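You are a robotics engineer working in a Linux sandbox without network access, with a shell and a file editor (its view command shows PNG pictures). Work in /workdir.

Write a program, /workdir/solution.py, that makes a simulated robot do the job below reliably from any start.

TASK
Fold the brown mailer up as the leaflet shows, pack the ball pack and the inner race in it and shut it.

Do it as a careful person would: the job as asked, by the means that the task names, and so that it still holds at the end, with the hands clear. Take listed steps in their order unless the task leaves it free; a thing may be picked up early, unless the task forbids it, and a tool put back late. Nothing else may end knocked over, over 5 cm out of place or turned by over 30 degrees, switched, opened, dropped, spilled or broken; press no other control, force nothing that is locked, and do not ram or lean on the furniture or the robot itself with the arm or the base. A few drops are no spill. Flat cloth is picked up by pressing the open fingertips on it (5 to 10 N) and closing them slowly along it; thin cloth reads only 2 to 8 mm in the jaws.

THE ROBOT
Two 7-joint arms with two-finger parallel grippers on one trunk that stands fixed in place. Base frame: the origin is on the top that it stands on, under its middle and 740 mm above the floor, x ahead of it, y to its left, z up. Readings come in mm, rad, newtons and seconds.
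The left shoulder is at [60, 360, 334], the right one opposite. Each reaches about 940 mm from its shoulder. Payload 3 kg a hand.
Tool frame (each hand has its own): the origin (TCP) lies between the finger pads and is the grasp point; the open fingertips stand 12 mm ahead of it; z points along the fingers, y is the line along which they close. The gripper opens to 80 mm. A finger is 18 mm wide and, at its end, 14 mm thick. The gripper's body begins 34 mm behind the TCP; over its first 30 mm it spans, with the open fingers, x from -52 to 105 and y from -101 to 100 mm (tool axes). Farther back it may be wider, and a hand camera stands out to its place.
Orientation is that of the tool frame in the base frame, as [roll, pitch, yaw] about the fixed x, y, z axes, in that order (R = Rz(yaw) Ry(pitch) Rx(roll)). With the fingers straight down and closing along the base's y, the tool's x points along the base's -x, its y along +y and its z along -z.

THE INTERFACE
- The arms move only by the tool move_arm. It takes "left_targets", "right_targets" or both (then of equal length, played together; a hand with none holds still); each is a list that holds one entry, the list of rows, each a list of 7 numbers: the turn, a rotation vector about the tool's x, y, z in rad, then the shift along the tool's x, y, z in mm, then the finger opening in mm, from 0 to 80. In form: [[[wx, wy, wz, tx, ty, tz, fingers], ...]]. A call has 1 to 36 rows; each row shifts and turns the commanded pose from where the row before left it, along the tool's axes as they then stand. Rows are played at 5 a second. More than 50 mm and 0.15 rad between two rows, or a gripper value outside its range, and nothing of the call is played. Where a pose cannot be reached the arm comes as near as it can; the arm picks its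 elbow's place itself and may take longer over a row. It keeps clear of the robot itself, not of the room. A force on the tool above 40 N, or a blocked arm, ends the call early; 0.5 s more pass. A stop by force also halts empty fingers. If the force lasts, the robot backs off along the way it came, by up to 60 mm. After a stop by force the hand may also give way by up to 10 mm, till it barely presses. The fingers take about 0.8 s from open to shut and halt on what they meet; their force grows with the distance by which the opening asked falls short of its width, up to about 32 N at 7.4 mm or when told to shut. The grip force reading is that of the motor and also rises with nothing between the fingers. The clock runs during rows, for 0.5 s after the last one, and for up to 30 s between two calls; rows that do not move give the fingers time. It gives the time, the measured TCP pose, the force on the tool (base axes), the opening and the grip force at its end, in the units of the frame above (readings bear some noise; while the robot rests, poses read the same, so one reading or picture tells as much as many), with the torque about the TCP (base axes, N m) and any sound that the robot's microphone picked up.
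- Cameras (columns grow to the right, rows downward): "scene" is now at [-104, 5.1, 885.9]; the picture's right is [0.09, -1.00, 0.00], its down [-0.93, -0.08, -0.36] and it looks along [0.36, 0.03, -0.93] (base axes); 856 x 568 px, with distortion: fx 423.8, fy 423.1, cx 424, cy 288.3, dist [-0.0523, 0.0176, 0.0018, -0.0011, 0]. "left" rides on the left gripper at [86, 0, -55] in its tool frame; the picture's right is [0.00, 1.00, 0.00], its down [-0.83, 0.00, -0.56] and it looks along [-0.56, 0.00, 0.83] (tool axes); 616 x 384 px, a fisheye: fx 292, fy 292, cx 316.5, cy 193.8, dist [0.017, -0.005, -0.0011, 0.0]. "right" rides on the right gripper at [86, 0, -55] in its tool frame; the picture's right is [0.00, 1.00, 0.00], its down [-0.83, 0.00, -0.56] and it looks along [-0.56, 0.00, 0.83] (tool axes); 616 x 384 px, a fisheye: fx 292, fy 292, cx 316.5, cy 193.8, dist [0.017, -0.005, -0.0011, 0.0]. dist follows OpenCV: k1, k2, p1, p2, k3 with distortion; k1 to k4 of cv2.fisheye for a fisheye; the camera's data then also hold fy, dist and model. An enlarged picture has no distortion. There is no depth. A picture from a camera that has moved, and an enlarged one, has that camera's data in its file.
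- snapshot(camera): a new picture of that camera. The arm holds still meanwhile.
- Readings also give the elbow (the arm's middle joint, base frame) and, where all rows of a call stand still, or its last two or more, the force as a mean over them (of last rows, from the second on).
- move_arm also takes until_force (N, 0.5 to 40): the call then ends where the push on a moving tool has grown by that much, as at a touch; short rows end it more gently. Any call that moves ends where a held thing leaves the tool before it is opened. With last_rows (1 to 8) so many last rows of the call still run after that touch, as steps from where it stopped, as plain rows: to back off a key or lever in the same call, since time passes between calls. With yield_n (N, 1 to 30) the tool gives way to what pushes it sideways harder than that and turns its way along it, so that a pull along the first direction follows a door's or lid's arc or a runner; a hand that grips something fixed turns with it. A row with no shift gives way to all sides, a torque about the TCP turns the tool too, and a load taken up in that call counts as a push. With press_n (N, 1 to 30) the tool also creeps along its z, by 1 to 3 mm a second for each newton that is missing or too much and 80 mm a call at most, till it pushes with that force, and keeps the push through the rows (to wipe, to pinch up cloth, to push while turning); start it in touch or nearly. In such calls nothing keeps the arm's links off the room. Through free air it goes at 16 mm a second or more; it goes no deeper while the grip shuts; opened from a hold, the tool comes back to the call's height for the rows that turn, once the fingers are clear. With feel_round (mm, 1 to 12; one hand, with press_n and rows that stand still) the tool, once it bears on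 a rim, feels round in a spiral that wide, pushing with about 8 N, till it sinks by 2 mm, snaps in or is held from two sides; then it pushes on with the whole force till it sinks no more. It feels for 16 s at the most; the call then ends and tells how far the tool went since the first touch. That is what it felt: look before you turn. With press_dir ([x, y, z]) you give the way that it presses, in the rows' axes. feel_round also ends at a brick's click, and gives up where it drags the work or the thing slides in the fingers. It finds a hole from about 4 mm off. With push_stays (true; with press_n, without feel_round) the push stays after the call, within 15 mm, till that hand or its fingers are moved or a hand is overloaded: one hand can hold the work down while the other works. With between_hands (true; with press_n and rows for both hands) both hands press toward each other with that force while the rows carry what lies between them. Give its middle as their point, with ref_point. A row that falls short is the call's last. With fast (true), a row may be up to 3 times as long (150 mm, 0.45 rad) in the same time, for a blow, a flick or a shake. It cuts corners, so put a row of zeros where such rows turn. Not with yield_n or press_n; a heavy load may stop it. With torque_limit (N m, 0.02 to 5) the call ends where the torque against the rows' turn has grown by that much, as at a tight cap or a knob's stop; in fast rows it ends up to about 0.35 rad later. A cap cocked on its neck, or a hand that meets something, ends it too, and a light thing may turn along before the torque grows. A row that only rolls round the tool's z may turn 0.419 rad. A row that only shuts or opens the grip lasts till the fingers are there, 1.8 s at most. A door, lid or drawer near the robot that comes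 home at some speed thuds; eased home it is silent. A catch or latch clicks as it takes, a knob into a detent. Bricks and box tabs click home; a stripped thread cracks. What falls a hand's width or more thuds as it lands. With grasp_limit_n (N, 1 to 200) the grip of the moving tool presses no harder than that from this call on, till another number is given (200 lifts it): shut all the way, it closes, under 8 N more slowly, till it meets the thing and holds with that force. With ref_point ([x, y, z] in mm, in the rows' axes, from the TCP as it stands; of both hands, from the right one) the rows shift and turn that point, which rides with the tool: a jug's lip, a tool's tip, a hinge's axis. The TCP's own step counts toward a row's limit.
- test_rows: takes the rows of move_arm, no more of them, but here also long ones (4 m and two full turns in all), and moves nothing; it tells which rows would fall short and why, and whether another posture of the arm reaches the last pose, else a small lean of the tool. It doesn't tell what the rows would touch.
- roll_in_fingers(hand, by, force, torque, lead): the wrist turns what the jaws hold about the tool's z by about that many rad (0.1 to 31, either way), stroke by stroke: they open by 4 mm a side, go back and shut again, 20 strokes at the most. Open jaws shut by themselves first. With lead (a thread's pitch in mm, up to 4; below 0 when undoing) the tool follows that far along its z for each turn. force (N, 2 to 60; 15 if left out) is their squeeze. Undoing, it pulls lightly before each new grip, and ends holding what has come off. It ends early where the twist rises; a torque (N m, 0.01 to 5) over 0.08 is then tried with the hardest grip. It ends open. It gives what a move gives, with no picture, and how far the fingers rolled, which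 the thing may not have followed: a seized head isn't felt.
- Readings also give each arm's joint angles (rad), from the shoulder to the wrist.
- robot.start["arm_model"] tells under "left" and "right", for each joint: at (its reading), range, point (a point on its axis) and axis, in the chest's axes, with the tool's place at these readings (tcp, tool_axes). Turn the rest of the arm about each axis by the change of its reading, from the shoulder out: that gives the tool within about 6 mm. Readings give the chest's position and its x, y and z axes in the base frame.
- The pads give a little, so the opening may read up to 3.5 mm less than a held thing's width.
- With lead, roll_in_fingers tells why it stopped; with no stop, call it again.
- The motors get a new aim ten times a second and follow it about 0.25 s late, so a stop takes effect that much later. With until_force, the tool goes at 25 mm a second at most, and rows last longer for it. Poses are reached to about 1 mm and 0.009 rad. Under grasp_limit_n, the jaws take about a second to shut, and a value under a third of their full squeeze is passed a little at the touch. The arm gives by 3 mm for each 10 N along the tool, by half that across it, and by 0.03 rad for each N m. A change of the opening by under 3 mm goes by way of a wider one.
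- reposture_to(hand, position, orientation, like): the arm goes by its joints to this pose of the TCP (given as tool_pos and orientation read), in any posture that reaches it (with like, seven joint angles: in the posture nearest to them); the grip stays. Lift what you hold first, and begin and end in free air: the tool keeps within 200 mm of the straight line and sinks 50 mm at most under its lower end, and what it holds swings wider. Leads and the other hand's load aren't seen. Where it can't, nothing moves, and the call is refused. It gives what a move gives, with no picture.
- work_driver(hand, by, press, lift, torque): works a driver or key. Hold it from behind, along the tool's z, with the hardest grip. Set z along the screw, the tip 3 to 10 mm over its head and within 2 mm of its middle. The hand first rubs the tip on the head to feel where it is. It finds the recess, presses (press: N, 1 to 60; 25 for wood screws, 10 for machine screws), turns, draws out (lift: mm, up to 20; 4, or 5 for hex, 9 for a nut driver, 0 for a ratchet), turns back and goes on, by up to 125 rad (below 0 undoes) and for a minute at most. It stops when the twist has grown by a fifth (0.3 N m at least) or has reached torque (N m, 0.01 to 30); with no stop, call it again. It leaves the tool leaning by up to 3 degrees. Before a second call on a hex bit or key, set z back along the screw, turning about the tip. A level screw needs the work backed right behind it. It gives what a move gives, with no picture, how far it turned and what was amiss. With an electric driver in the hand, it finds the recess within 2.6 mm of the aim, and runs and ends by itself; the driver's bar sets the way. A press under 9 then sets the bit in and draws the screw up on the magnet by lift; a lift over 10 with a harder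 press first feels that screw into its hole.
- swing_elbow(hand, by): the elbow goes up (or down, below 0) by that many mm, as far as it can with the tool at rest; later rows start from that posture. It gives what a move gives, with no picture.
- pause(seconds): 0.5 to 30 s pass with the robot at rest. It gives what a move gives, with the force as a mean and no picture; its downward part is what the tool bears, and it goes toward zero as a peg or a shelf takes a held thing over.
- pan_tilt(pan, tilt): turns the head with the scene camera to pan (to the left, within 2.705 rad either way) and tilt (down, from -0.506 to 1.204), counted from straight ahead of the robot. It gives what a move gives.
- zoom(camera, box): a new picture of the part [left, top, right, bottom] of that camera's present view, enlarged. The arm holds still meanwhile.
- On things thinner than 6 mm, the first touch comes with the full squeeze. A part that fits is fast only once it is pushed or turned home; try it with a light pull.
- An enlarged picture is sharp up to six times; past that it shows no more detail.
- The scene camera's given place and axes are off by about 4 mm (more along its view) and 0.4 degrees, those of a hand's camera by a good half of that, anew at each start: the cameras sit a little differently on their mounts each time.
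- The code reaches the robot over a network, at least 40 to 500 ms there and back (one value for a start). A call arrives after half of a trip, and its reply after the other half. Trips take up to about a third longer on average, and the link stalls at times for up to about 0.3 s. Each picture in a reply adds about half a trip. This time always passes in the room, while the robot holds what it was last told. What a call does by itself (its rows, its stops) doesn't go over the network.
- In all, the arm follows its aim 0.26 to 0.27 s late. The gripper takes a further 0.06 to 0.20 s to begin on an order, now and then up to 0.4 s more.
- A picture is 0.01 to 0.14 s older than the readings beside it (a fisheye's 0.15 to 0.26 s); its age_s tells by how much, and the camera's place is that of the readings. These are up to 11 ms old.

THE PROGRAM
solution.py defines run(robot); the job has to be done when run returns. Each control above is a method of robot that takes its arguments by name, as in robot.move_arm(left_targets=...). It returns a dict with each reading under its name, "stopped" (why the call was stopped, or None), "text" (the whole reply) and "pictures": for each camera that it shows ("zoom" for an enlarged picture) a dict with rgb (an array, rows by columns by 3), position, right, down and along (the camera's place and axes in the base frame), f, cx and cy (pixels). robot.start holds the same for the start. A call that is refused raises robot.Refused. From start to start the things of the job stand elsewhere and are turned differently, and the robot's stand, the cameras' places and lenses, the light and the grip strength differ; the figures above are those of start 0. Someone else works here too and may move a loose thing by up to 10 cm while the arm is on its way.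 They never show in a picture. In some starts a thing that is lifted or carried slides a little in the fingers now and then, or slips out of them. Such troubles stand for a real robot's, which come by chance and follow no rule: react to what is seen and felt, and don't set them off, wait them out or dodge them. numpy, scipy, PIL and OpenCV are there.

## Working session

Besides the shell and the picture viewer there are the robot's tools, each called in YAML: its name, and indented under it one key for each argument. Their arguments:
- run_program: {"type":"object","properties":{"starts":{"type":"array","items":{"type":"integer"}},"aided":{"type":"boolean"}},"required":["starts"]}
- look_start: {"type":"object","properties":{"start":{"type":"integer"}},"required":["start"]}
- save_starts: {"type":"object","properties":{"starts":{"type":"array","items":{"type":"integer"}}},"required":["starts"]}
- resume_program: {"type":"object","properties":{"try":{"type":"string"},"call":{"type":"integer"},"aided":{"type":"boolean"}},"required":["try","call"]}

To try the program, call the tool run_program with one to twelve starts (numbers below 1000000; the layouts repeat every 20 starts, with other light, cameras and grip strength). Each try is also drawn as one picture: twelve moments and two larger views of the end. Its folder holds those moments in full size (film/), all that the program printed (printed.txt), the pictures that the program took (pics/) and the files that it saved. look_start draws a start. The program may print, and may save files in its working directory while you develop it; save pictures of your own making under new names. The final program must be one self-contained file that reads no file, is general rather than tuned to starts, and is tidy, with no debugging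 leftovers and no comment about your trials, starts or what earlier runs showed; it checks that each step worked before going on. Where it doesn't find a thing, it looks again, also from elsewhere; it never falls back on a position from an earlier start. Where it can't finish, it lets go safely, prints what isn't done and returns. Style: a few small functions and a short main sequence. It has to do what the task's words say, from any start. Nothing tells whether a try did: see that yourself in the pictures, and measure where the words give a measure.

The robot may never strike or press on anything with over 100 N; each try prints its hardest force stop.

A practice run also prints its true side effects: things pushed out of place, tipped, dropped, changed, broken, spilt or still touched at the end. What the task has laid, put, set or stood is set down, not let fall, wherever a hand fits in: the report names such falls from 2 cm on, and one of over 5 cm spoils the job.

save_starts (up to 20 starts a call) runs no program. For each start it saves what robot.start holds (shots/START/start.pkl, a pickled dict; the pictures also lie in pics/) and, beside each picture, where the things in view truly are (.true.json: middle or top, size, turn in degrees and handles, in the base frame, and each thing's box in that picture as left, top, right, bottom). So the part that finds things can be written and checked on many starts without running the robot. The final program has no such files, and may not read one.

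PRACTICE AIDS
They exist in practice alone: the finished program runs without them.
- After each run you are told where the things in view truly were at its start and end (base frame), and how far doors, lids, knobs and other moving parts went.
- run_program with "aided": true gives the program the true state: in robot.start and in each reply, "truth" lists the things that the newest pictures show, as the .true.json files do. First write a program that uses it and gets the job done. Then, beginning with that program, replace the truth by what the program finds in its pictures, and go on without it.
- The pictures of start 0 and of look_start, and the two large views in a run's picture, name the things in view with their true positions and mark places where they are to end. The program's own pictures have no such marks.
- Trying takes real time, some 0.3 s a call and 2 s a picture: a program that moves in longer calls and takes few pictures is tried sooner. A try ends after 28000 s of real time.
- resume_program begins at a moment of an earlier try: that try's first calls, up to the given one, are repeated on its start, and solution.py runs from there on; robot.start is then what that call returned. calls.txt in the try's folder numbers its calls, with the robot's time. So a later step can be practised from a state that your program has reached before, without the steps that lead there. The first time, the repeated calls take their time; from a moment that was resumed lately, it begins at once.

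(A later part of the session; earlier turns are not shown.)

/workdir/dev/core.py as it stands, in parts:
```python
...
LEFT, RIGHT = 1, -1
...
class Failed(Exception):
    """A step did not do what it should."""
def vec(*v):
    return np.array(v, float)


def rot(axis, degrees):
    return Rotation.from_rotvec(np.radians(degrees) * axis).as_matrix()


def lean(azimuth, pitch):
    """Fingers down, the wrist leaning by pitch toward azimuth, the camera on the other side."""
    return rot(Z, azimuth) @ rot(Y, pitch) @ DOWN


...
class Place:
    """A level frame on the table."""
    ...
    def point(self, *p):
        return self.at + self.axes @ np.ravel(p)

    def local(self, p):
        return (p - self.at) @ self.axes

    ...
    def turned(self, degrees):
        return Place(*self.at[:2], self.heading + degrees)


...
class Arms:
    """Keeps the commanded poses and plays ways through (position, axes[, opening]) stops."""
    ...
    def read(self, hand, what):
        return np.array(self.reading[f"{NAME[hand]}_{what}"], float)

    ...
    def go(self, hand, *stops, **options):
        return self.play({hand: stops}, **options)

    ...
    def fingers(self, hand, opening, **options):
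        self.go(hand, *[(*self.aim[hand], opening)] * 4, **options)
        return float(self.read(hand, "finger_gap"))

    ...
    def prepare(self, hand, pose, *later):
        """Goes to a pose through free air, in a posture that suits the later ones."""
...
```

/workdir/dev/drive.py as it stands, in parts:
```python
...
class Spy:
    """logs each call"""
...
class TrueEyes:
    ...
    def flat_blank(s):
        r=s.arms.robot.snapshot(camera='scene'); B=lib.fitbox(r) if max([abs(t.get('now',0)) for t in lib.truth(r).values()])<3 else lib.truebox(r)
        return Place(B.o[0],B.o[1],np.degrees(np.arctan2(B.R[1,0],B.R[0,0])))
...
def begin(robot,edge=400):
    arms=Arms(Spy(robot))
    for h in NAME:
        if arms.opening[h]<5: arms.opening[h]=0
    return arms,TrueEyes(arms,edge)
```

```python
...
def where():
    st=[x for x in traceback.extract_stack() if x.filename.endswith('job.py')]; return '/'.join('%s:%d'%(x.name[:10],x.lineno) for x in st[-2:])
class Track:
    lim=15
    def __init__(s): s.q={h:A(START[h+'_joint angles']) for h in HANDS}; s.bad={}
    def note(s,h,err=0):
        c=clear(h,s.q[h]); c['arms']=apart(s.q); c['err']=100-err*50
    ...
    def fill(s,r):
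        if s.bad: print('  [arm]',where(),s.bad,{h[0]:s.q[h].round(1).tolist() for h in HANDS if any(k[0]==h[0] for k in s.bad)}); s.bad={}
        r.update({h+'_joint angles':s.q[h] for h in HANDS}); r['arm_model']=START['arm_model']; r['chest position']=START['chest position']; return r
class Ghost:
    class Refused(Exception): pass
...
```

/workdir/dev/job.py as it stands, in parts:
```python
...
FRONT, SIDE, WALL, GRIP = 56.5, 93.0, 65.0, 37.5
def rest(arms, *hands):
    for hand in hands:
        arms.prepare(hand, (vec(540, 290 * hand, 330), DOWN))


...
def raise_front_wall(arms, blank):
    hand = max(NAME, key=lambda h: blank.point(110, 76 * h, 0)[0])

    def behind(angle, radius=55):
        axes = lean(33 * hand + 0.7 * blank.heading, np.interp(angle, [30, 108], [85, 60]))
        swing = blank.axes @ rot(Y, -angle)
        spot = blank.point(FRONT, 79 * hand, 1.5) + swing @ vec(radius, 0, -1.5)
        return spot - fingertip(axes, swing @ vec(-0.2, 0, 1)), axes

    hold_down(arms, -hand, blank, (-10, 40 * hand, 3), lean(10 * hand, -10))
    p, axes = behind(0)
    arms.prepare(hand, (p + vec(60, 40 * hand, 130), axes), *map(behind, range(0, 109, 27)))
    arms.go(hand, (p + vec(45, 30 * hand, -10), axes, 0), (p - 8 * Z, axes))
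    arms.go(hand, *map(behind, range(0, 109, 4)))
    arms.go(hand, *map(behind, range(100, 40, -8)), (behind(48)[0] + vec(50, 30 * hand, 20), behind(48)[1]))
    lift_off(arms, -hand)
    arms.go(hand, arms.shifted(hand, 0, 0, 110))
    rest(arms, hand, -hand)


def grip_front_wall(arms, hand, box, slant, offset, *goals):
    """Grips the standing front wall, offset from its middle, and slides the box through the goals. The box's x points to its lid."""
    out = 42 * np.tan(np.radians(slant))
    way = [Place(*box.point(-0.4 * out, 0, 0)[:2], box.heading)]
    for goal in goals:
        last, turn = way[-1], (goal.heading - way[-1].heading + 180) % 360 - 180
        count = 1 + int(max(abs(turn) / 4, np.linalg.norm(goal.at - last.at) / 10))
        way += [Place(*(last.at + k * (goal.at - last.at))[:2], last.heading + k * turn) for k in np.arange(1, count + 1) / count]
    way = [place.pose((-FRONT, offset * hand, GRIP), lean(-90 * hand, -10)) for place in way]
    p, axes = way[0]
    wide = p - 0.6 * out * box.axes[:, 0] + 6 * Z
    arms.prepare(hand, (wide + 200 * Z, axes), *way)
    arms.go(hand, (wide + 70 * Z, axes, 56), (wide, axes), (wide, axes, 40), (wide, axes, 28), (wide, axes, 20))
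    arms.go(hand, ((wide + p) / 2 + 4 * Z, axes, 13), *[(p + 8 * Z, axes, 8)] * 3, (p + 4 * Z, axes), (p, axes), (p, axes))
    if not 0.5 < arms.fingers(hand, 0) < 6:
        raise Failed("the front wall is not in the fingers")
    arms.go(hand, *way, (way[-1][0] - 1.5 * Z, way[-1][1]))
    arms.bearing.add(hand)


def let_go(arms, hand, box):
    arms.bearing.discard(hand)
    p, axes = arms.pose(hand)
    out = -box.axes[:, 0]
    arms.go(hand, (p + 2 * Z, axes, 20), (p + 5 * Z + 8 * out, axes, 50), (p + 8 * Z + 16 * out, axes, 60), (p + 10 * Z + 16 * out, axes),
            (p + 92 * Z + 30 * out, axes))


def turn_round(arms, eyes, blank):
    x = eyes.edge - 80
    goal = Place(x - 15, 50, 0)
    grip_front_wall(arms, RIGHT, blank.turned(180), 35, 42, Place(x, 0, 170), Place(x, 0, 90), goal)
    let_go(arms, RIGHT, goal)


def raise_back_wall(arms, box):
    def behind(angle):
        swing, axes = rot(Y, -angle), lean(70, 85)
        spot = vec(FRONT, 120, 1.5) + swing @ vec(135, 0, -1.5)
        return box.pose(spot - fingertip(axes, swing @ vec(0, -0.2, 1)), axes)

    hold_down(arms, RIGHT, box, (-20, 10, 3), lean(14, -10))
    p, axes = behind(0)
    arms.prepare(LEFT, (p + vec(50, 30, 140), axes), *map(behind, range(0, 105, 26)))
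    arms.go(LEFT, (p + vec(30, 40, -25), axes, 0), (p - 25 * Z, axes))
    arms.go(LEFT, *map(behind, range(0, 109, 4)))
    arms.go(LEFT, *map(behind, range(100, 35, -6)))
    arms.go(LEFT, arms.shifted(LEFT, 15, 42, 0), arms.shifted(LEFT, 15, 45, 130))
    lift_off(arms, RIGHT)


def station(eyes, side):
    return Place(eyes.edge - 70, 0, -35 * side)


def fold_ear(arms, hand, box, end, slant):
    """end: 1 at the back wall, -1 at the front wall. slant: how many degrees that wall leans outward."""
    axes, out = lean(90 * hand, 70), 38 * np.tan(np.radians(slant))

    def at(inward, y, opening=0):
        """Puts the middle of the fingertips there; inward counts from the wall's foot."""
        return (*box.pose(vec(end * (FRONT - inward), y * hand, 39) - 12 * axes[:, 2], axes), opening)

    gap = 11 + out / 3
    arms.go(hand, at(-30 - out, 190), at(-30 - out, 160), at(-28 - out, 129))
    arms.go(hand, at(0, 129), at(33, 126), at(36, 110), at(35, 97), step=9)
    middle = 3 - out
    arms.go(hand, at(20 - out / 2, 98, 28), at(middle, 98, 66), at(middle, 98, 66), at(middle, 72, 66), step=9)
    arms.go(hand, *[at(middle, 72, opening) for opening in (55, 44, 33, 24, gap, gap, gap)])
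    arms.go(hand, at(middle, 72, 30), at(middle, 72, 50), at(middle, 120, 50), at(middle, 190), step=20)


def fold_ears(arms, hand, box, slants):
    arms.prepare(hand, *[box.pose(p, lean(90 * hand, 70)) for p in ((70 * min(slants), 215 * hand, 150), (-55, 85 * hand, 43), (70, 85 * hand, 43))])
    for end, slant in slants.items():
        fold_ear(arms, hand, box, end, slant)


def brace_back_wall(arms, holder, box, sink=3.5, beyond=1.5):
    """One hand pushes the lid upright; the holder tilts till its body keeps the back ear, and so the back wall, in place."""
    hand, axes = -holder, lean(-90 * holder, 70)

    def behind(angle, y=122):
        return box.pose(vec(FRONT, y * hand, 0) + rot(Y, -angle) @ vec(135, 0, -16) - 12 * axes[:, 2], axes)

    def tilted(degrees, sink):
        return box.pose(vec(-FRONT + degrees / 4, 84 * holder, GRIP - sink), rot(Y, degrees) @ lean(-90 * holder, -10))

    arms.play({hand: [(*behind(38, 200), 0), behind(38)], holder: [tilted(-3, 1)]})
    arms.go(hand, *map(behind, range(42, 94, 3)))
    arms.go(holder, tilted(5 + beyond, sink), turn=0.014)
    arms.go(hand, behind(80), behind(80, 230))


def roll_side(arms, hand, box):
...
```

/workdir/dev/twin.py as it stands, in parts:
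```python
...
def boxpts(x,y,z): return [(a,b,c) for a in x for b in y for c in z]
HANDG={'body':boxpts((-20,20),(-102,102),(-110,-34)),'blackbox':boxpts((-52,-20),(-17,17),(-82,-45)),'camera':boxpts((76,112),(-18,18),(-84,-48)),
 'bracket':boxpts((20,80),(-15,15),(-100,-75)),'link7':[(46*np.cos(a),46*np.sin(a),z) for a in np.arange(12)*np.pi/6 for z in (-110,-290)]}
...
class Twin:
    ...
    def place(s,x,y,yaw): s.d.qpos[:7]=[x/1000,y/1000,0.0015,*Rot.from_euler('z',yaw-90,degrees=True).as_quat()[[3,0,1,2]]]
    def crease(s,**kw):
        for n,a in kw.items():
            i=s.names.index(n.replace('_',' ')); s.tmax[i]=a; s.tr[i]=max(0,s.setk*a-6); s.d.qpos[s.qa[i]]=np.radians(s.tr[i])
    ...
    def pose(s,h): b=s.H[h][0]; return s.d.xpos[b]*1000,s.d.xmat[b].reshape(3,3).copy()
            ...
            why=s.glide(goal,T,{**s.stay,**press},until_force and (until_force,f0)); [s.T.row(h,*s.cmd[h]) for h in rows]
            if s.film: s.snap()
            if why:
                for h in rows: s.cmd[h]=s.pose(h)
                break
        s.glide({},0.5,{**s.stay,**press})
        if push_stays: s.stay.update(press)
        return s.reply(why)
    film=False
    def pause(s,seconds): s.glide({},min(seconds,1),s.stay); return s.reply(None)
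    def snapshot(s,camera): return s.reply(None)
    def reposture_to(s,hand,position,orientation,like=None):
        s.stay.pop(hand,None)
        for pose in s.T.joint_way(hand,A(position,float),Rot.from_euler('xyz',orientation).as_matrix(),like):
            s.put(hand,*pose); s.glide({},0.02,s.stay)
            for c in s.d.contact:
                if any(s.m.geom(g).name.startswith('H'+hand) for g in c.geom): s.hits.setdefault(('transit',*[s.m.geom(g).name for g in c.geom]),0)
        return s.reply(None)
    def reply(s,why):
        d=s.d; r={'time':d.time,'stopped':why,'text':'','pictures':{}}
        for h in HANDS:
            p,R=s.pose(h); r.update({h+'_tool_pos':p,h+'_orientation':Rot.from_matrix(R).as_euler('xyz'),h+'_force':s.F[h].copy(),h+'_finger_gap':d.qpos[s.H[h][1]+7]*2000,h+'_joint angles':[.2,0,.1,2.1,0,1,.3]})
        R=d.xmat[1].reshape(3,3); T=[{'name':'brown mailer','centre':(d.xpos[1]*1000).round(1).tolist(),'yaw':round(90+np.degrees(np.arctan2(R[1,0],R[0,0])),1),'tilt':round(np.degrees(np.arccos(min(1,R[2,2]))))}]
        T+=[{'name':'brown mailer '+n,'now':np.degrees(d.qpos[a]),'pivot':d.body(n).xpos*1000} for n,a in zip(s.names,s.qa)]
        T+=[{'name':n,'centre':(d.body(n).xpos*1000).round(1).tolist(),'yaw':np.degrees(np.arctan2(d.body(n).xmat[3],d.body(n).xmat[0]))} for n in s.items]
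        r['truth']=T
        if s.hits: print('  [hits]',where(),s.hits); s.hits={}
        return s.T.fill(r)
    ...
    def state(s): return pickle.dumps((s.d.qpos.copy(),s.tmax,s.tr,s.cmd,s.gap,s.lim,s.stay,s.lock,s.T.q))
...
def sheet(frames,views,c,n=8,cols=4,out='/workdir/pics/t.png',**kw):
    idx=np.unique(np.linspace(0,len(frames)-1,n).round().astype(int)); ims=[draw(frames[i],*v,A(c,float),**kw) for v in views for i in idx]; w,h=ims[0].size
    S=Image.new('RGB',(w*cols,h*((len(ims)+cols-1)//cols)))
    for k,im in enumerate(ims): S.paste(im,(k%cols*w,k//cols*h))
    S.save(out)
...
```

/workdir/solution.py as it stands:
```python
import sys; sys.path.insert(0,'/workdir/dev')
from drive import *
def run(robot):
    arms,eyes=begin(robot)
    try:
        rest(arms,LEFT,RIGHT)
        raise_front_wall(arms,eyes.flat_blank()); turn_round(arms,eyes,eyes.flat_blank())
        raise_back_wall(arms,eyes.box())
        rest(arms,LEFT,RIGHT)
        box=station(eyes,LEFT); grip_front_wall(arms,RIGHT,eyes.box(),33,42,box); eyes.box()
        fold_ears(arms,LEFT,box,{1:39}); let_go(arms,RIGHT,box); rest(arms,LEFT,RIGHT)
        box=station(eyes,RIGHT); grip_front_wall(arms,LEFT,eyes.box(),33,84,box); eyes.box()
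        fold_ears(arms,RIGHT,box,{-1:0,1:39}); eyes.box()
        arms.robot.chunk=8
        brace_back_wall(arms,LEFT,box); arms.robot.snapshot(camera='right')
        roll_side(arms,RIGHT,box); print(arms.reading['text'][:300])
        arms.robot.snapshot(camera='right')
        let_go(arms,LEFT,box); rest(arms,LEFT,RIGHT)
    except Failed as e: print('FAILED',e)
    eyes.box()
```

```bash
cd /workdir/dev; python - <<'E'
s=open('job.py').read()
a=s.index("def grip_front_wall"); b=s.index("def turn_round")
s=s[:a]+'''def grip_front_wall(arms, hand, box, slant, offset, *goals):
    """Grips the standing front wall, offset from its middle, and slides the box through the goals. The box's x points to its lid."""
    height = 13.5 + 24.5 * np.cos(np.radians(slant))
    way = [Place(*box.point((4.5 - height) * np.tan(np.radians(slant)), 0, 0)[:2], box.heading)]
    for goal in goals:
        last, turn = way[-1], (goal.heading - way[-1].heading + 180) % 360 - 180
        count = 1 + int(max(abs(turn) / 4, np.linalg.norm(goal.at - last.at) / 10))
        way += [Place(*(last.at + k * (goal.at - last.at))[:2], last.heading + k * turn) for k in np.arange(1, count + 1) / count]
    way = [place.pose((-FRONT, offset * hand, height), lean(-90 * hand, -10)) for place in way]
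    p, axes = way[0]
    clear = p - 0.35 * slant * box.axes[:, 0]
    arms.prepare(hand, (clear + 200 * Z, axes), *way)
    arms.go(hand, (clear + 70 * Z, axes, 56), (clear + 10 * Z, axes), (p, axes), (p, axes))
    if not 0.5 < arms.fingers(hand, 0) < 6:
        raise Failed("the front wall is not in the fingers")
    up = (arms.pose(hand)[0][2] - height) * Z
    arms.go(hand, *[(p + up, axes) for p, axes in way], (way[-1][0] + up - 1.5 * Z, way[-1][1]))
    arms.bearing.add(hand)


def let_go(arms, hand, box):
    arms.bearing.discard(hand)
    p, axes = arms.pose(hand)
    out = -box.axes[:, 0]
    arms.go(hand, (p + 2 * Z, axes, 20), (p + 5 * Z + 8 * out, axes, 50), (p + 8 * Z + 20 * out, axes, 60), (p + 10 * Z + 24 * out, axes),
            (p + 92 * Z + 30 * out, axes))


'''+s[b:]
s=s.replace("goal = Place(x - 15, 50, 0)","goal = Place(x - 22, 30, 0)")
s=s.replace("(-20, 10, 3), lean(14, -10))","(-24, 10, 3), lean(14, 0))").replace("range(0, 105, 26)","range(0, 97, 24)").replace("""range(0, 109, 4)))
    arms.go(LEFT, *map(behind, range(100, 35, -6)))""","""range(0, 97, 4)))
    arms.go(LEFT, *map(behind, range(90, 25, -6)))""")
s=s.replace("Place(eyes.edge - 70, 0, -35 * side)","Place(eyes.edge - 78, 0, -35 * side)")
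a=s.index("def fold_ear("); b=s.index("    gap = 11")
s=s[:a]+'''def fold_ear(arms, hand, box, end, slant):
    """end: 1 at the back wall, -1 at the front wall. slant: how many degrees that wall leans outward."""
    roll = max(slant - 27, 0)
    tip, axes, out = rot(Y, end * roll), lean(90 * hand, 70), 38 * np.tan(np.radians(slant - roll))

    def at(inward, y, opening=0):
        """Puts the middle of the fingertips there; inward counts from the wall's foot."""
        return (*box.pose(end * FRONT * X + tip @ (vec(-end * inward, y * hand, 39) - 12 * axes[:, 2]), tip @ axes), opening)

'''+s[b:]
s=s.replace('''        return box.pose(vec(-FRONT + degrees / 4, 84 * holder, GRIP - sink),''','''        return box.pose(vec(-FRONT + degrees / 4, 84 * holder, height - sink),''')
s=s.replace("    hand, axes = -holder, lean(-90 * holder, 70)\n","    hand, axes, height = -holder, lean(-90 * holder, 70), arms.pose(holder)[0][2]\n")
s=s.replace("[(*behind(38, 200), 0), behind(38)]","[(*behind(27, 200), 0), behind(27)]").replace("range(42, 94, 3)","range(30, 94, 3)")
open('job.py','w').write(s)
s=open('../solution.py').read()
s=s.replace("{1:39}","{1:50}").replace("1:39}","1:52}").replace(",33,",",35,")
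open('../solution.py','w').write(s)
E
cat > t5.py <<'E'
from drive import *
import twin,time
if os.path.exists('log.txt'): os.remove('log.txt')
T=twin.Twin(310,30,270,400); T.crease(front_wall=103,back_wall=88); T.film=True
arms=Arms(Spy(T)); eyes=TrueEyes(arms)
try:
    rest(arms,LEFT,RIGHT)
    box=station(eyes,LEFT); grip_front_wall(arms,RIGHT,eyes.box(),35,42,box); T.frames=[]
    fold_ears(arms,LEFT,box,{1:50}); twin.sheet(T.frames,[(40,25)],[380,30,60],n=12,sc=0.9); let_go(arms,RIGHT,box); rest(arms,LEFT,RIGHT)
    box=station(eyes,RIGHT); grip_front_wall(arms,LEFT,eyes.box(),35,84,box)
    fold_ears(arms,RIGHT,box,{-1:0,1:52})
    brace_back_wall(arms,LEFT,box)
    roll_side(arms,RIGHT,box); let_go(arms,LEFT,box)
except Failed as e: print('FAILED',e)
open('/tmp/s5.pkl','wb').write(T.state())
E
time python t5.py; cut -c1-210 log.txt | sed 's/ \[[-0-9.,]*\]//'
```

```text
  [arm] grip_front:89 {'r mast': -2, 'astray': 83} {'r': [0.4, -0.6, 0.8, 2.8, 0.7, 0.7, -1.0]}
  [arm] grip_front:90 {'r mast': -2} {'r': [0.8, 0.4, 0.1, 2.8, -0.6, -0.1, -0.0]}
  [hits] grip_front:91 {('front wall/0', 'Hright body'): 3.4}
FAILED the front wall is not in the fingers
1 0 repo rest:8 l p[540.0,289.9,330.0] F[0,0,0] g80.0  | F54 B39 @310,30,4 y270 t3
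2 1 repo rest:8 r p[540.0,-290.0,330.0] F[0,0,0] g80.0  | F54 B39 @310,30,2 y270 t0
3 1 snap    | F54 B39 @310,30,2 y270 t0
4 1 repo grip_front_w:89 r p[220.9,-12.1,233.5] F[0,0,0] g80.0  | F54 B40 @310,30,2 y270 t0
5 3 move grip_front_w:90 r p[233.1,-12.0,33.6] F[0,0,0] g56.0   | F54 B40 @310,30,2 y270 t0
6 4 move grip_front_w:91 r p[233.5,-12.2,35.9] F[3,0,8] g6.5   | F77 B40 @298,28,2 y268 t0
real	0m4.915s
user	0m4.619s
sys	0m0.260s
```

```bash
cd /workdir/dev; sed -i "s/HANDG={'body':boxpts((-20,20),(-102,102),(-110,-34))/HANDG={'body':boxpts((-20,20),(-102,102),(-110,-41))+boxpts((-7,7),(-98,98),(-34,))/" twin.py; time python t5.py; cut -c1-210 log.txt | sed 's/ \[[-0-9.,]*\]//' | tail -n +5
```

```text
  [arm] grip_front:89 {'r mast': -2, 'astray': 83} {'r': [0.4, -0.6, 0.8, 2.8, 0.7, 0.7, -1.0]}
  [arm] grip_front:90 {'r mast': -2} {'r': [0.8, 0.4, 0.1, 2.8, -0.6, -0.1, -0.0]}
  [hits] grip_front:91 {('front wall/0', 'Hright body'): 3.4}
  [hits] grip_front:94 {('front wall/0', 'Hright body'): 4.2}
  [hits] fold_ears:152 {('front wall/0', 'Hright body'): 6.9}
  [hits] fold_ears:154/fold_ear:143 {('front wall/0', 'Hright body'): 7.2}
  [hits] fold_ears:154/fold_ear:144 {('front wall/0', 'Hright body'): 8.9}
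  [hits] fold_ears:154/fold_ear:146 {('front wall/0', 'Hright body'): 12.2, ('left lid wing/0', 'Hleft body'): 14.1}
  [hits] fold_ears:154/fold_ear:147 {('left lid wing/0', 'Hleft body'): 14.7, ('front wall/0', 'Hright body'): 14.7}
  [hits] fold_ears:154/fold_ear:148 {('front wall/0', 'Hright body'): 16.6, ('left lid wing/0', 'Hleft body'): 16.7}
  [hits] let_go:102 {('front wall/0', 'Hright body'): 18.9}
  [arm] rest:8 {'astray': 77} {}
  [hits] grip_front:91 {('front wall/0', 'Hleft body'): 24.3}
  [hits] grip_front:94 {('front wall/0', 'Hleft body'): 25.1}
  [arm] grip_front:94 {'l q6': 5} {'l': [0.4, 0.6, 0.9, 2.7, 1.4, -0.5, -1.2]}
  [hits] fold_ears:152 {('front wall/0', 'Hleft body'): 29.6}
  [hits] fold_ears:154/fold_ear:143 {('front wall/0', 'Hleft body'): 29.8}
  [arm] fold_ears:154/fold_ear:143 {'l q6': 5} {'l': [0.4, 0.6, 0.9, 2.7, 1.4, -0.5, -1.2]}
  [hits] fold_ears:154/fold_ear:144 {('front wall/0', 'Hleft body'): 31.3}
  [arm] fold_ears:154/fold_ear:144 {'l q6': 5} {'l': [0.4, 0.6, 0.9, 2.7, 1.4, -0.5, -1.2]}
  [hits] fold_ears:154/fold_ear:146 {('front wall/0', 'Hleft body'): 34.2}
  [arm] fold_ears:154/fold_ear:146 {'l q6': 5} {'l': [0.4, 0.6, 0.9, 2.7, 1.4, -0.5, -1.2]}
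  [hits] fold_ears:154/fold_ear:147 {('front wall/0', 'Hleft body'): 36.3}
  [arm] fold_ears:154/fold_ear:147 {'l q6': 5} {'l': [0.4, 0.6, 0.9, 2.7, 1.4, -0.5, -1.2]}
  [hits] fold_ears:154/fold_ear:148 {('front wall/0', 'Hleft body'): 38.2}
  [arm] fold_ears:154/fold_ear:148 {'l q6': 5} {'l': [0.4, 0.6, 0.9, 2.7, 1.4, -0.5, -1.2]}
  [hits] fold_ears:154/fold_ear:143 {('front wall/0', 'Hleft body'): 40.5}
  [arm] fold_ears:154/fold_ear:143 {'l q6': 5} {'l': [0.4, 0.6, 0.9, 2.7, 1.4, -0.5, -1.2]}
  [hits] fold_ears:154/fold_ear:144 {('front wall/0', 'Hleft body'): 42.4, ('left back ear/0', 'Hleft body'): 43.1}
  [arm] fold_ears:154/fold_ear:144 {'l q6': 5} {'l': [0.4, 0.6, 0.9, 2.7, 1.4, -0.5, -1.2]}
  [hits] fold_ears:154/fold_ear:146 {('front wall/0', 'Hleft body'): 45.7, ('right lid wing/0', 'Hright body'): 47.6}
  [arm] fold_ears:154/fold_ear:146 {'l q6': 5} {'l': [0.4, 0.6, 0.9, 2.7, 1.4, -0.5, -1.2]}
  [hits] fold_ears:154/fold_ear:147 {('front wall/0', 'Hleft body'): 48.2, ('right lid wing/0', 'Hright body'): 48.2}
  [arm] fold_ears:154/fold_ear:147 {'l q6': 5} {'l': [0.4, 0.6, 0.9, 2.7, 1.4, -0.5, -1.2]}
  [hits] fold_ears:154/fold_ear:148 {('front wall/0', 'Hleft body'): 50.1, ('right lid wing/0', 'Hright body'): 50.2}
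  [arm] fold_ears:154/fold_ear:148 {'l q6': 5} {'l': [0.4, 0.6, 0.9, 2.7, 1.4, -0.5, -1.2]}
  [hits] brace_back:167 {('front wall/0', 'Hleft body'): 52.4}
  [arm] brace_back:167 {'l mast': 9, 'l q6': -3} {'l': [0.5, 0.6, 0.8, 2.6, 1.4, -0.5, -1.2]}
  [hits] brace_back:168 {('front wall/0', 'Hleft body'): 54.1, ('left back ear/0', 'Hleft body'): 57.7}
  [arm] brace_back:168 {'l mast': 9, 'l q6': -3} {'l': [0.5, 0.6, 0.8, 2.6, 1.4, -0.5, -1.2]}
  [hits] brace_back:169 {('front wall/0', 'Hleft body'): 59.0, ('left back ear/0', 'Hleft body'): 59.0}
  [arm] brace_back:169 {'l mast': 12, 'l q6': -1} {'l': [0.3, 0.6, 0.9, 2.7, 1.2, -0.4, -1.1]}
  [hits] brace_back:170 {('left back ear/0', 'Hleft body'): 61.9}
  [hits] roll_side:183 {('left back ear/0', 'Hleft body'): 63.2}
  [hits] roll_side:184 {('left back ear/0', 'Hleft body'): 63.5}
  [hits] roll_side:185 {('left back ear/0', 'Hleft body'): 65.0}
  [hits] roll_side:186 {('left back ear/0', 'Hleft body'): 69.5}
  [hits] roll_side:187 {('left back ear/0', 'Hleft body'): 74.0}
  [hits] roll_side:188 {('left back ear/0', 'Hleft body'): 75.1, ('front wall/0', 'Hleft body'): 76.4, ('right wall top/0', 'Hright body'): 76.9}
  [click right]
  [hits] roll_side:189 {('left back ear/0', 'Hleft body'): 78.2, ('right wall top/0', 'Hright body'): 78.2, ('front wall/0', 'Hleft body'): 78.2}
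  [hits] roll_side:190 {('left back ear/0', 'Hleft body'): 79.5, ('front wall/0', 'Hleft body'): 79.8}
  [hits] let_go:102 {('left back ear/0', 'Hleft body'): 81.0}
  [arm] let_go:102 {'l mast': -15, 'l q6': -1} {'l': [0.1, 0.4, 1.3, 2.5, 2.2, -0.5, -1.9]}
5 3 move grip_front_w:90 r p[233.1,-12.0,33.6] F[0,0,0] g56.0   | F54 B40 @310,30,2 y270 t0
6 4 move grip_front_w:91 r p[233.0,-12.1,35.2] F[-1,0,5] g2.9   | F90 B40 @290,30,2 y270 t0
7 7 move grip_front_w:94 r p[251.4,-2.0,35.2] F[-1,1,5] g2.9   | F90 B40 @322,0,2 y235 t0
8 7 repo fold_ears:152 l p[502.6,135.9,150.1] F[0,0,0] g80.0  | F90 B40 @322,0,2 y235 t0
9 9 move fold_ear:143 l p[498.3,47.8,21.2] F[0,0,0] g0.0  r p[251.4,-2.0,35.2] F[-1,1,5] g2.9   | F90 B40 @322,0,2 y235 t0
10 12 move fold_ear:144 l p[418.0,65.4,53.5] F[1,1,0] g0.0  r p[251.4,-2.3,35.2] F[-1,-1,5] g2.8   | F90 B39 lbe85 @322,-0,2 y235 t0
11 15 move fold_ear:146 l p[442.5,18.1,33.4] F[1,2,0] g66.1  r p[251.4,-2.4,35.2] F[-1,-2,5] g2.8   | F90 B39 lbe117 @322,-1,2 y234 t0
12 17 move fold_ear:147 l p[442.5,18.0,33.6] F[1,2,1] g18.2  r p[251.6,-2.5,35.2] F[0,-3,5] g2.8   | F90 B44 lbe157 @322,-1,2 y234 t0
13 19 move fold_ear:148 l p[509.9,114.2,33.3] F[0,0,0] g-0.0  r p[251.4,-2.0,35.2] F[-1,1,5] g2.9   | F90 B37 lbe86 @322,0,2 y235 t0
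14 21 move let_go:102 r p[226.8,15.2,127.2] F[0,0,0] g60.0   | F54 B37 lbe86 @336,-10,2 y234 t0
15 21 repo rest:8 l p[540.0,289.9,330.0] F[0,0,0] g0.0  | F54 B37 lbe86 @336,-10,2 y234 t0
16 21 repo rest:8 r p[540.0,-290.0,330.0] F[0,0,0] g60.0  | F54 B37 lbe86 @336,-10,2 y234 t0
17 21 snap    | F54 B37 lbe86 @336,-10,2 y234 t0
18 22 repo grip_front_w:89 l p[312.0,110.1,233.5] F[0,0,0] g-0.0  | F54 B37 lbe86 @336,-10,2 y234 t0
19 24 move grip_front_w:90 l p[321.9,103.0,33.6] F[0,0,0] g56.0   | F54 B37 lbe86 @336,-10,2 y234 t0
20 25 move grip_front_w:91 l p[321.9,103.1,34.0] F[0,0,2] g2.9   | F90 B36 lbe86 @319,1,2 y234 t0
21 30 move grip_front_w:94 l p[227.4,36.4,33.8] F[-1,0,4] g3.0   | F90 B37 lbe86 @323,-1,2 y305 t0
22 30 repo fold_ears:152 r p[388.0,-216.3,150.0] F[0,0,0] g60.0  | F90 B37 lbe86 @323,-1,2 y305 t0
23 31 move fold_ear:143 l p[227.4,36.5,33.8] F[0,0,4] g2.9  r p[333.2,-163.4,43.1] F[0,0,0] g0.0   | F90 B37 lbe86 @323,-1,2 y305 t0
24 34 move fold_ear:144 l p[227.2,36.6,33.8] F[-1,1,4] g2.9  r p[366.7,-101.3,43.2] F[1,-1,0] g-0.0   | F90 B37 rfe86 lbe86 @323,-0,2 y305 t0
25 36 move fold_ear:146 l p[227.2,36.6,33.8] F[-2,1,4] g2.9  r p[326.2,-99.2,43.2] F[1,-1,0] g66.0   | F90 B37 rfe121 lbe86 @322,-1,2 y305 t0
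26 38 move fold_ear:147 l p[227.2,36.5,33.8] F[-2,0,4] g2.9  r p[326.2,-99.1,43.1] F[1,0,0] g11.4   | F90 B37 rfe157 lbe86 @322,-1,2 y305 t0
27 41 move fold_ear:148 l p[227.4,36.5,33.8] F[-1,0,4] g2.9  r p[393.6,-195.6,43.1] F[0,0,0] g-0.0   | F90 B37 rfe86 lbe86 @323,-1,2 y305 t0
28 42 move fold_ear:143 l p[227.4,36.5,33.8] F[0,0,4] g2.9  r p[498.8,-47.4,19.0] F[0,0,0] g0.0   | F90 B37 rfe86 lbe86 @323,-1,2 y305 t0
29 46 move fold_ear:144 l p[227.4,36.6,33.8] F[-1,1,4] g2.9  r p[419.5,-64.3,54.0] F[1,-1,1] g0.0   | F90 B36 rfe86 rbe86 lbe86 @323,-0,2 y305 t0
30 48 move fold_ear:146 l p[227.4,36.7,33.8] F[0,1,4] g2.9  r p[443.3,-17.2,32.2] F[0,-2,0] g66.1   | F90 B37 rfe86 rbe118 lbe86 @323,1,2 y306 t0
31 50 move fold_ear:147 l p[227.5,36.7,33.8] F[0,1,4] g2.9  r p[443.3,-17.3,32.4] F[0,-2,1] g18.2   | F90 B43 rfe86 rbe155 lbe86 @324,1,2 y306 t0
32 52 move fold_ear:148 l p[227.4,36.5,33.8] F[-1,0,4] g2.9  r p[510.8,-113.5,32.2] F[0,0,0] g-0.0   | F90 B36 rfe86 rbe85 lbe86 @323,-1,2 y305 t0
33 54 move brace_back_w:167 l p[226.8,36.0,33.7] F[0,0,3] g2.9  r p[549.2,-3.6,51.1] F[0,0,0] g0.0   | F87 B36 rfe86 rbe85 lbe86 @324,-0,2 y305 t0
34 59 move brace_back_w:168 l p[226.5,35.9,34.0] F[-2,-1,4] g2.9  r p[452.3,-71.7,139.8] F[2,0,0] g-0.0   | F91 B86 L3 rfe86 rbe85 rw4 lbe86 @323,-2,7 y304 t4
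35 62 move brace_back_w:169 l p[228.3,37.6,35.9] F[-3,-1,19] g2.9   | F92 B89 L4 rfe86 rbe85 rw5 lbe86 @322,-2,4 y304 t1
36 63 move brace_back_w:170 l p[228.7,37.4,36.0] F[0,-3,20] g2.9  r p[538.5,-142.8,134.3] F[0,0,0] g-0.0   | F92 B89 rfe86 rbe85 lbe88 @322,-2,3 y304 t1
37 64 repo roll_side:183 r p[479.8,-235.8,112.4] F[0,0,0] g0.0  | F92 B89 rfe86 rbe85 lbe88 @322,-2,3 y304 t1
38 65 move roll_side:184 l p[227.9,38.2,36.2] F[-5,2,19] g2.9  r p[450.0,-193.1,-8.4] F[3,-3,0] g-0.0   | F92 B89 rfe86 rbe85 lbe95 @321,0,2 y305 t1
39 70 move roll_side:185 l p[228.1,37.6,36.1] F[-4,-1,19] g2.9  r p[397.0,-117.6,126.0] F[1,-1,0] g79.8   | F92 B89 rfe90 rbe90 ro90 rt5 ri5 lbe101 @322,0,3 y305 t1
40 74 move roll_side:186 l p[228.3,37.5,35.7] F[-3,-2,18] g3.1  r p[365.7,-72.7,44.5] F[-1,2,2] g36.3   | F91 B89 rfe89 rbe89 ro88 rt65 ri87 lbe106 @322,0,2 y305 t1
41 75 move roll_side:187 l p[228.3,37.8,35.8] F[-2,0,18] g3.1  r p[367.9,-75.9,44.1] F[0,0,0] g11.6   | F91 B89 rfe89 rbe89 ro90 rt64 ri113 lbe107 @322,1,2 y305 t1
42 78 move roll_side:188 l p[228.3,37.8,34.9] F[-3,0,15] g3.1  r p[367.9,-76.1,36.7] F[0,-1,9] g11.7   | F91 B89 rfe89 rbe89 ro90 rt71 ri106 lbe109 @323,1,2 y305 t1
43 80 move roll_side:189 l p[228.3,38.1,35.2] F[-3,2,16] g3.1  r p[368.2,-76.4,35.8] F[2,-3,6] g9.4   | F91 B89 rfe90 rbe90 ro90 rt90 ri90 lbe110 @322,1,2 y305 t1
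44 81 move roll_side:190 l p[228.6,37.9,35.6] F[0,1,18] g3.1  r p[368.1,-76.3,142.0] F[0,0,0] g40.0   | F91 B89 rfe90 rbe89 ro90 rt90 ri90 lbe111 @323,1,2 y305 t1
45 83 move let_go:102 l p[204.1,20.7,127.6] F[0,0,0] g60.0   | F88 B88 rfe89 rbe89 ro90 rt90 ri90 lbe86 @323,1,2 y305 t0
real	2m42.546s
user	2m40.027s
sys	0m0.370s
```

```bash
cd /workdir/dev; python - <<'E'
s=open('job.py').read()
a=s.index("def grip_front_wall"); b=s.index("def let_go")
s=s[:a]+'''def places(box, goals):
    """Places in small steps from the box's through the goals."""
    way = [box]
    for goal in goals:
        last, turn = way[-1], (goal.heading - way[-1].heading + 180) % 360 - 180
        count = 1 + int(max(abs(turn) / 4, np.linalg.norm(goal.at - last.at) / 10))
        way += [Place(*(last.at + k * (goal.at - last.at))[:2], last.heading + k * turn) for k in np.arange(1, count + 1) / count]
    return way


def grip_front_wall(arms, hand, box, slant, offset, *goals):
    """Grips the leaning front wall, offset from its middle, so that it can be taken through the goals. Returns the box's new place."""
    height = 14.5 + 24.5 * np.cos(np.radians(slant))
    box = Place(*box.point((4.5 - height) * np.tan(np.radians(slant)), 0, 0)[:2], box.heading)
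    way = [place.pose((-FRONT, offset * hand, height), lean(-90 * hand, -10)) for place in places(box, goals)]
    p, axes = way[0]
    clear = p - 0.35 * slant * box.axes[:, 0]
    arms.prepare(hand, (clear + 190 * Z, axes), *way)
    arms.go(hand, (clear + 70 * Z, axes, 56), (clear + 10 * Z, axes), (p, axes), (p, axes))
    if not 0.5 < arms.fingers(hand, 0) < 6:
        raise Failed("the front wall is not in the fingers")
    arms.go(hand, (vec(*p[:2], arms.pose(hand)[0][2] - 1), axes))
    arms.bearing.add(hand)
    return box


def slide(arms, hand, box, *goals):
    """Takes the gripped box through the goals."""
    p, axes = box.local(arms.aim[hand][0]), box.axes.T @ arms.aim[hand][1]
    arms.go(hand, *[place.pose(p + Z, axes) for place in places(box, goals)], goals[-1].pose(p, axes))
    return goals[-1]


'''+s[b:]
a=s.index("def turn_round"); b=s.index("def raise_back_wall")
s=s[:a]+'''def turn_round(arms, eyes, blank):
    x = eyes.edge - 80
    goals = Place(x, 0, 170), Place(x, 0, 90), Place(x - 22, 30, 0)
    box = grip_front_wall(arms, RIGHT, blank.turned(180), 35, 42, *goals)
    let_go(arms, RIGHT, slide(arms, RIGHT, box, *goals))


'''+s[b:]
open('job.py','w').write(s)
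s=open('twin.py').read()
s=s.replace("        if s.hits: print('  [hits]',where(),s.hits); s.hits={}","        new={k:v for k,v in s.hits.items() if k not in s.old}; s.old=s.hits; s.hits={}\n        if new: print('  [hits]',where(),*new)").replace("    film=False\n","    film=False; old={}\n")
open('twin.py','w').write(s)
s=open('ghost.py').read()
s=s.replace("        if s.bad: print(","        bad=s.bad; s.bad={k:v for k,v in bad.items() if v<s.was.get(k,99)-4}; s.was=bad\n        if s.bad: print(").replace("    lim=15\n","    lim=10; was={}\n")
open('ghost.py','w').write(s)
E
cat > stages.py <<'E'
from drive import *
def walls(arms,eyes):
    rest(arms,LEFT,RIGHT)
    raise_front_wall(arms,eyes.flat_blank()); turn_round(arms,eyes,eyes.flat_blank())
    raise_back_wall(arms,eyes.box()); rest(arms,LEFT,RIGHT)
def ear(arms,eyes):
    here,nxt=station(eyes,LEFT),station(eyes,RIGHT)
    box=slide(arms,RIGHT,grip_front_wall(arms,RIGHT,eyes.box(),35,42,here,nxt),here); eyes.box()
    fold_ears(arms,LEFT,box,{1:50}); rest(arms,LEFT); let_go(arms,RIGHT,slide(arms,RIGHT,box,nxt)); rest(arms,RIGHT)
def right_ears(arms,eyes):
    here=station(eyes,RIGHT)
    box=slide(arms,LEFT,grip_front_wall(arms,LEFT,eyes.box(),35,84,here),here); eyes.box()
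    fold_ears(arms,RIGHT,box,{-1:0,1:52}); eyes.box()
def right_roll(arms,eyes):
    box=station(eyes,RIGHT)
    brace_back_wall(arms,LEFT,box); arms.robot.snapshot(camera='right')
    roll_side(arms,RIGHT,box); print(arms.reading['text'][:300])
    arms.robot.snapshot(camera='right')
    let_go(arms,LEFT,box); rest(arms,LEFT,RIGHT)
E
cat > g5.py <<'E'
from stages import *
from ghost import Ghost
for edge in (388,400,411):
    print('edge',edge)
    class E:
        def box(): return B.pop(0)
    E.edge=edge; B=[Place(edge-92,30,0),0,Place(edge-70,5,35),0,0]
    G=Ghost(); arms=Arms(G); rest(arms,LEFT,RIGHT)
    ear(arms,E); right_ears(arms,E); right_roll(arms,E)
E
python g5.py; cat > ../solution.py <<'E'
import sys; sys.path.insert(0,'/workdir/dev')
from stages import *
def run(robot):
    arms,eyes=begin(robot)
    try:
        walls(arms,eyes); ear(arms,eyes); right_ears(arms,eyes)
        arms.robot.chunk=8
        right_roll(arms,eyes)
    except Failed as e: print('FAILED',e)
    eyes.box()
E
```

```text
edge 388
  [arm] grip_front:95 {'r mast': 4, 'astray': 84} {'r': [0.6, -0.5, 0.7, 2.8, 0.6, 0.6, -0.9]}
  [arm] let_go:115 {'r q4': 7} {'r': [-1.2, 0.3, 2.0, 2.9, -0.4, 0.3, -1.1]}
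  [arm] grip_front:95 {'l wall': -23, 'l q4': 10} {'l': [1.2, -0.5, -0.0, 2.9, -0.1, 0.5, 0.3]}
  [arm] grip_front:96 {'l q4': 4} {'l': [1.2, 0.4, -0.3, 2.6, -1.9, -0.1, 1.9]}
  [arm] fold_ears:165 {'r wall': 7} {'r': [-0.0, 0.3, -0.0, 2.5, 0.9, 1.5, 0.3]}
  [arm] brace_back:182 {'l q7': -16} {'l': [0.7, 0.4, 0.2, 2.5, -2.2, -0.1, 2.1]}
  [arm] roll_side:197 {'l q7': -16} {'l': [0.7, 0.4, 0.2, 2.5, -2.2, -0.1, 2.1]}
  [arm] roll_side:199 {'r arms': 9} {'r': [0.6, 0.3, 0.1, 2.7, -0.2, 0.2, 0.3]}
  [arm] roll_side:200 {'l arms': 8} {'l': [0.7, 0.4, 0.2, 2.5, -2.2, -0.1, 2.1]}
  [arm] roll_side:203 {'r arms': -23, 'l arms': 5} {'l': [0.7, 0.4, 0.2, 2.5, -2.2, -0.1, 2.1], 'r': [0.5, -0.0, 0.3, 2.7, 0.0, 0.5, 0.1]}

  [arm] let_go:115 {'l q7': -76, 'l arms': -40} {'l': [1.8, 0.2, -0.8, 2.5, -2.4, -0.4, 2.5]}
  [arm] rest:8 {'l arms': -48} {'l': [-2.1, 0.3, 2.3, 2.3, -0.2, 1.1, 0.3]}
edge 400
  [arm] grip_front:95 {'r mast': -2, 'astray': 85} {'r': [0.4, -0.5, 0.8, 2.8, 0.7, 0.7, -1.0]}
  [arm] let_go:115 {'r wall': 8} {'r': [-1.1, 0.4, 1.8, 2.9, -0.5, 0.4, -1.0]}
  [arm] grip_front:95 {'l wall': -12} {'l': [1.1, -0.5, 0.1, 2.9, 0.0, 0.5, 0.2]}
  [arm] grip_front:96 {'l q4': 6} {'l': [1.2, 0.4, -0.3, 2.6, -1.8, -0.1, 1.8]}
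  [arm] fold_ears:165 {'r wall': 5} {'r': [0.2, 0.3, -0.2, 2.4, 0.9, 1.5, 0.3]}
  [arm] brace_back:182 {'l q7': -1} {'l': [0.7, 0.4, 0.1, 2.5, -2.2, -0.1, 2.0]}
  [arm] roll_side:197 {'l q7': -1} {'l': [0.7, 0.4, 0.1, 2.5, -2.2, -0.1, 2.0]}
  [arm] roll_side:203 {'r arms': -19, 'l arms': 8} {'l': [0.7, 0.4, 0.1, 2.5, -2.2, -0.1, 2.0], 'r': [0.5, -0.0, 0.2, 2.7, 0.0, 0.5, 0.1]}

  [arm] let_go:115 {'l q7': -67, 'l arms': -36} {'l': [1.7, 0.3, -0.8, 2.5, -2.4, -0.4, 2.5]}
  [arm] rest:8 {'l arms': -47} {'l': [-2.1, 0.3, 2.3, 2.3, -0.2, 1.1, 0.3]}
edge 411
  [arm] grip_front:95 {'r mast': 3, 'astray': 82} {'r': [0.4, -0.5, 0.8, 2.8, 0.7, 0.7, -1.0]}
  [arm] rest:8 {'r wall': 9} {'r': [-2.2, 0.2, 2.4, 2.3, -0.2, 1.1, 0.3]}
  [arm] grip_front:95 {'l wall': -6} {'l': [1.1, -0.4, 0.1, 2.9, 0.0, 0.5, 0.2]}
  [arm] grip_front:96 {'l q4': 8} {'l': [1.5, 0.4, -0.6, 2.7, -1.3, -0.2, 1.3]}
  [arm] fold_ears:165 {'r wall': 3} {'r': [0.2, 0.3, -0.3, 2.4, 0.9, 1.6, 0.3]}

  [arm] let_go:115 {'l q7': -46, 'l arms': -23} {'l': [1.8, 0.3, -0.9, 2.5, -2.2, -0.5, 2.3]}
  [arm] rest:8 {'l arms': -56} {'l': [0.1, -0.2, -0.0, 2.3, -0.0, 1.0, 0.1]}
```

```bash
cd /workdir/dev; python - <<'E'
s=open('ghost.py').read()
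s=s.replace("        bad=s.bad; s.bad=","        for k,v in s.bad.items():\n            if k!='astray' and v<s.worst.get(k,(99,))[0]: s.worst[k]=(v,where().split('/')[-1])\n        bad=s.bad; s.bad=").replace("        if s.bad: print(","        if s.bad and not s.quiet: print(").replace("lim=10; was={}","lim=10; was={}; quiet=False").replace("for h in HANDS}; s.bad={}\n    def note","for h in HANDS}; s.bad={}; s.worst={}\n    def note").replace("[h[0]:s.q[h].round(1).tolist() for h in HANDS if any(k[0]==h[0] for k in s.bad)}); s.bad={}","XX")
s=s.replace("for k in s.bad)}); s.bad={}\n","for k in s.bad)})\n        s.bad={}\n")
open('ghost.py','w').write(s)
s=open('job.py').read()
s=s.replace("    arms.prepare(hand, (clear + 190 * Z, axes), *way)","    arms.prepare(hand, (clear + 150 * Z, axes), *way, (way[-1][0] + 80 * Z, way[-1][1]))")
s=s.replace("(p + 92 * Z + 30 * out, axes)","(p + 80 * Z + 24 * out, axes)")
open('job.py','w').write(s)
E
cat > g6.py <<'E'
from stages import *
import stages,ghost,itertools
from multiprocessing import Pool
ghost.Track.quiet=True
def f(a):
    dx,y,hd=a; edge=392
    stages.station=lambda e,side: Place(e.edge+dx,y*side,-hd*side)
    class E:
        def box(): return B.pop(0)
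    E.edge=edge; B=[Place(edge-15-60*np.cos(np.radians(hd)),-y,hd),0,0]
    G=ghost.Ghost(); arms=Arms(G); rest(arms,LEFT,RIGHT)
    try: right_ears(arms,E); right_roll(arms,E)
    except Failed as e: return a,str(e)
    return a,{k:v for k,v in G.T.worst.items() if v[0]<5}
for r in Pool(2).imap(f,list(itertools.product((-65,-45),(15,45,75),(25,40,55)))): print(*r)
E
python g6.py | grep -v '^$'
```

```text
(-65, 15, 25) {}
(-65, 15, 40) {'r arms': (-9, 'roll_side:203'), 'l arms': (-41, 'rest:8'), 'l q1': (-241, 'let_go:115'), 'l err': (-2239, 'let_go:115'), 'l q3': (-4, 'rest:8')}
(-65, 15, 55) {'r arms': (-12, 'roll_side:203'), 'l arms': (-40, 'rest:8')}
(-65, 45, 25) {}
(-65, 45, 40) {'l arms': (-23, 'rest:8')}
(-65, 45, 55) {'r arms': (-3, 'roll_side:203'), 'l arms': (-37, 'rest:8')}
(-65, 75, 25) {'r wall': (-19, 'fold_ears:165')}
(-65, 75, 40) {'l arms': (-15, 'rest:8')}
(-65, 75, 55) {'r arms': (4, 'roll_side:203'), 'l arms': (-30, 'rest:8')}
(-45, 15, 25) {'l arms': (3, 'rest:8')}
(-45, 15, 40) {'l arms': (-46, 'rest:8'), 'l q7': (-54, 'let_go:115')}
(-45, 15, 55) {'r err': (-459, 'brace_back:180'), 'r arms': (-4, 'roll_side:203'), 'l arms': (-35, 'rest:8')}
(-45, 45, 25) {}
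(-45, 45, 40) {'l arms': (-17, 'rest:8')}
(-45, 45, 55) {'l arms': (-33, 'rest:8')}
(-45, 75, 25) {'r wall': (-19, 'fold_ears:165')}
(-45, 75, 40) {'l arms': (-8, 'rest:8')}
(-45, 75, 55) {'l arms': (-27, 'rest:8')}
```

```bash
cd /workdir/dev; sed -i 's/return Place(eyes.edge - 78, 0, -35 \* side)/return Place(eyes.edge - 66, 35 * side, -28 * side)/; s/Place(x - 22, 30, 0)/Place(x - 10, 30, 0)/' job.py; sed -i 's/B=\[Place(edge-92,30,0),0,Place(edge-70,5,35),0,0\]/B=[Place(edge-84,30,0),0,Place(edge-60,-32,28),0,0]/' g5.py; sed -i 's/eyes.box(),35,42,here,nxt/eyes.box(),35,15,here,nxt/' stages.py; python g5.py | grep -v '^$'
```

```text
edge 388
  [arm] grip_front:95 {'r mast': -11, 'astray': 89} {'r': [0.3, -0.3, 0.9, 2.8, 0.7, 0.5, -0.9]}
  [arm] let_go:115 {'r q4': 5} {'r': [-1.1, 0.3, 1.8, 2.9, -0.5, 0.3, -0.9]}
  [arm] grip_front:95 {'astray': 72} {}
  [arm] fold_ears:165 {'r wall': 9} {'r': [-0.2, 0.2, 0.0, 2.6, 0.9, 1.5, 0.3]}
  [arm] rest:8 {'l arms': 3, 'astray': 87} {'l': [0.1, -0.2, -0.0, 2.3, -0.0, 1.0, 0.1]}
edge 400
  [arm] grip_front:95 {'r mast': -2, 'astray': 84} {'r': [0.3, -0.3, 0.9, 2.8, 0.7, 0.5, -0.9]}
  [arm] let_go:115 {'r q4': 8} {'r': [-1.1, 0.3, 1.7, 2.9, -0.5, 0.3, -0.9]}
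  [arm] fold_ears:165 {'r wall': 6} {'r': [-0.2, 0.2, 0.0, 2.5, 0.9, 1.5, 0.3]}
  [arm] rest:8 {'l arms': 5, 'astray': 82} {'l': [0.1, -0.2, -0.0, 2.3, -0.0, 1.0, 0.1]}
edge 411
  [arm] grip_front:95 {'r mast': 1, 'astray': 81} {'r': [0.2, -0.3, 1.0, 2.7, 0.7, 0.5, -0.9]}
  [arm] grip_front:95 {'astray': 73} {}
  [arm] fold_ears:165 {'r wall': 4} {'r': [-0.2, 0.2, 0.0, 2.5, 0.9, 1.5, 0.3]}
  [arm] rest:8 {'l arms': -1, 'astray': 79} {'l': [-2.2, 0.2, 2.4, 2.3, -0.2, 1.1, 0.3]}
```

```bash
cd /workdir/dev; sed -i 's/eyes.box(),35,15,here,nxt/eyes.box(),35,30,here,nxt/' stages.py
```

```text
(no output)
```

resume_program:
  try: "025_start0"
  call: 44
  aided: true

```text
start 0: the program ran to its end; ended at 266 s after 55 calls; force stops 0; side effects: none; picture: runs/041_start0/film.png
truly, at the start (base frame, mm): brown mailer middle [230.0, -18.0, 2.0], turned 71.0 degrees; ball pack middle [259.0, 381.0, 10.0], turned 33.0 degrees; brown mailer inside top [226.0, -16.0, 3.0], turned 71.0 degrees; inner race middle [225.0, -296.0, 10.0], turned 119.0 degrees; brown mailer front wall middle [314.0, -46.0, 2.0], turned to 0.0 degrees (shut 90.0, open 0.0); brown mailer right front ear middle [350.0, 63.0, 2.0], turned to -0.0 degrees (shut 90.0, open 0.0); brown mailer left front ear middle [276.0, -155.0, 2.0], turned to -0.0 degrees (shut 90.0, open 0.0); brown mailer right inner wall middle [293.0, 169.0, 2.0], turned to 0.0 degrees (shut 90.0, open 0.0); brown mailer right wall top middle [282.0, 136.0, 2.0], turned to 0.0 degrees (shut 90.0, open 0.0)
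truly, at the end (base frame, mm): brown mailer middle [868.0, 38.0, -667.0], turned -125.0 degrees; ball pack middle [259.0, 381.0, 10.0], turned 33.0 degrees; brown mailer inside top [865.0, 41.0, -668.0], turned -125.0 degrees; inner race middle [225.0, -296.0, 10.0], turned 119.0 degrees
truly, parts that move: brown mailer front wall turns from 90 (shut) to 0 (open) degrees: 0 at the start, 0 to 107.7 on the way, 51.8 at the end; brown mailer right front ear turns from 90 (shut) to 0 (open) degrees: -0 at the start, -0 to -0 on the way, 0 at the end; brown mailer left front ear turns from 90 (shut) to 0 (open) degrees: -0 at the start, -0 to -0 on the way, 0 at the end; brown mailer right inner wall turns from 90 (shut) to 0 (open) degrees: 0 at the start, 0 to 0 on the way, -0 at the end; brown mailer right wall top turns from 90 (shut) to 0 (open) degrees: 0 at the start, 0 to 0 on the way, -0 at the end; brown mailer left back ear turns from 90 (shut) to 0 (open) degrees: 0 at the start, 0 to 168.3 on the way, 90.9 at the end; brown mailer left wall top turns from 90 (shut) to 0 (open) degrees: 1.3 at the start, 0.9 to 1.3 on the way, 0.9 at the end; brown mailer left outer wall turns from 90 (shut) to 0 (open) degrees: -0 at the start, -0 to 0.1 on the way, -0 at the end
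FAILED a pose is out of reach
```

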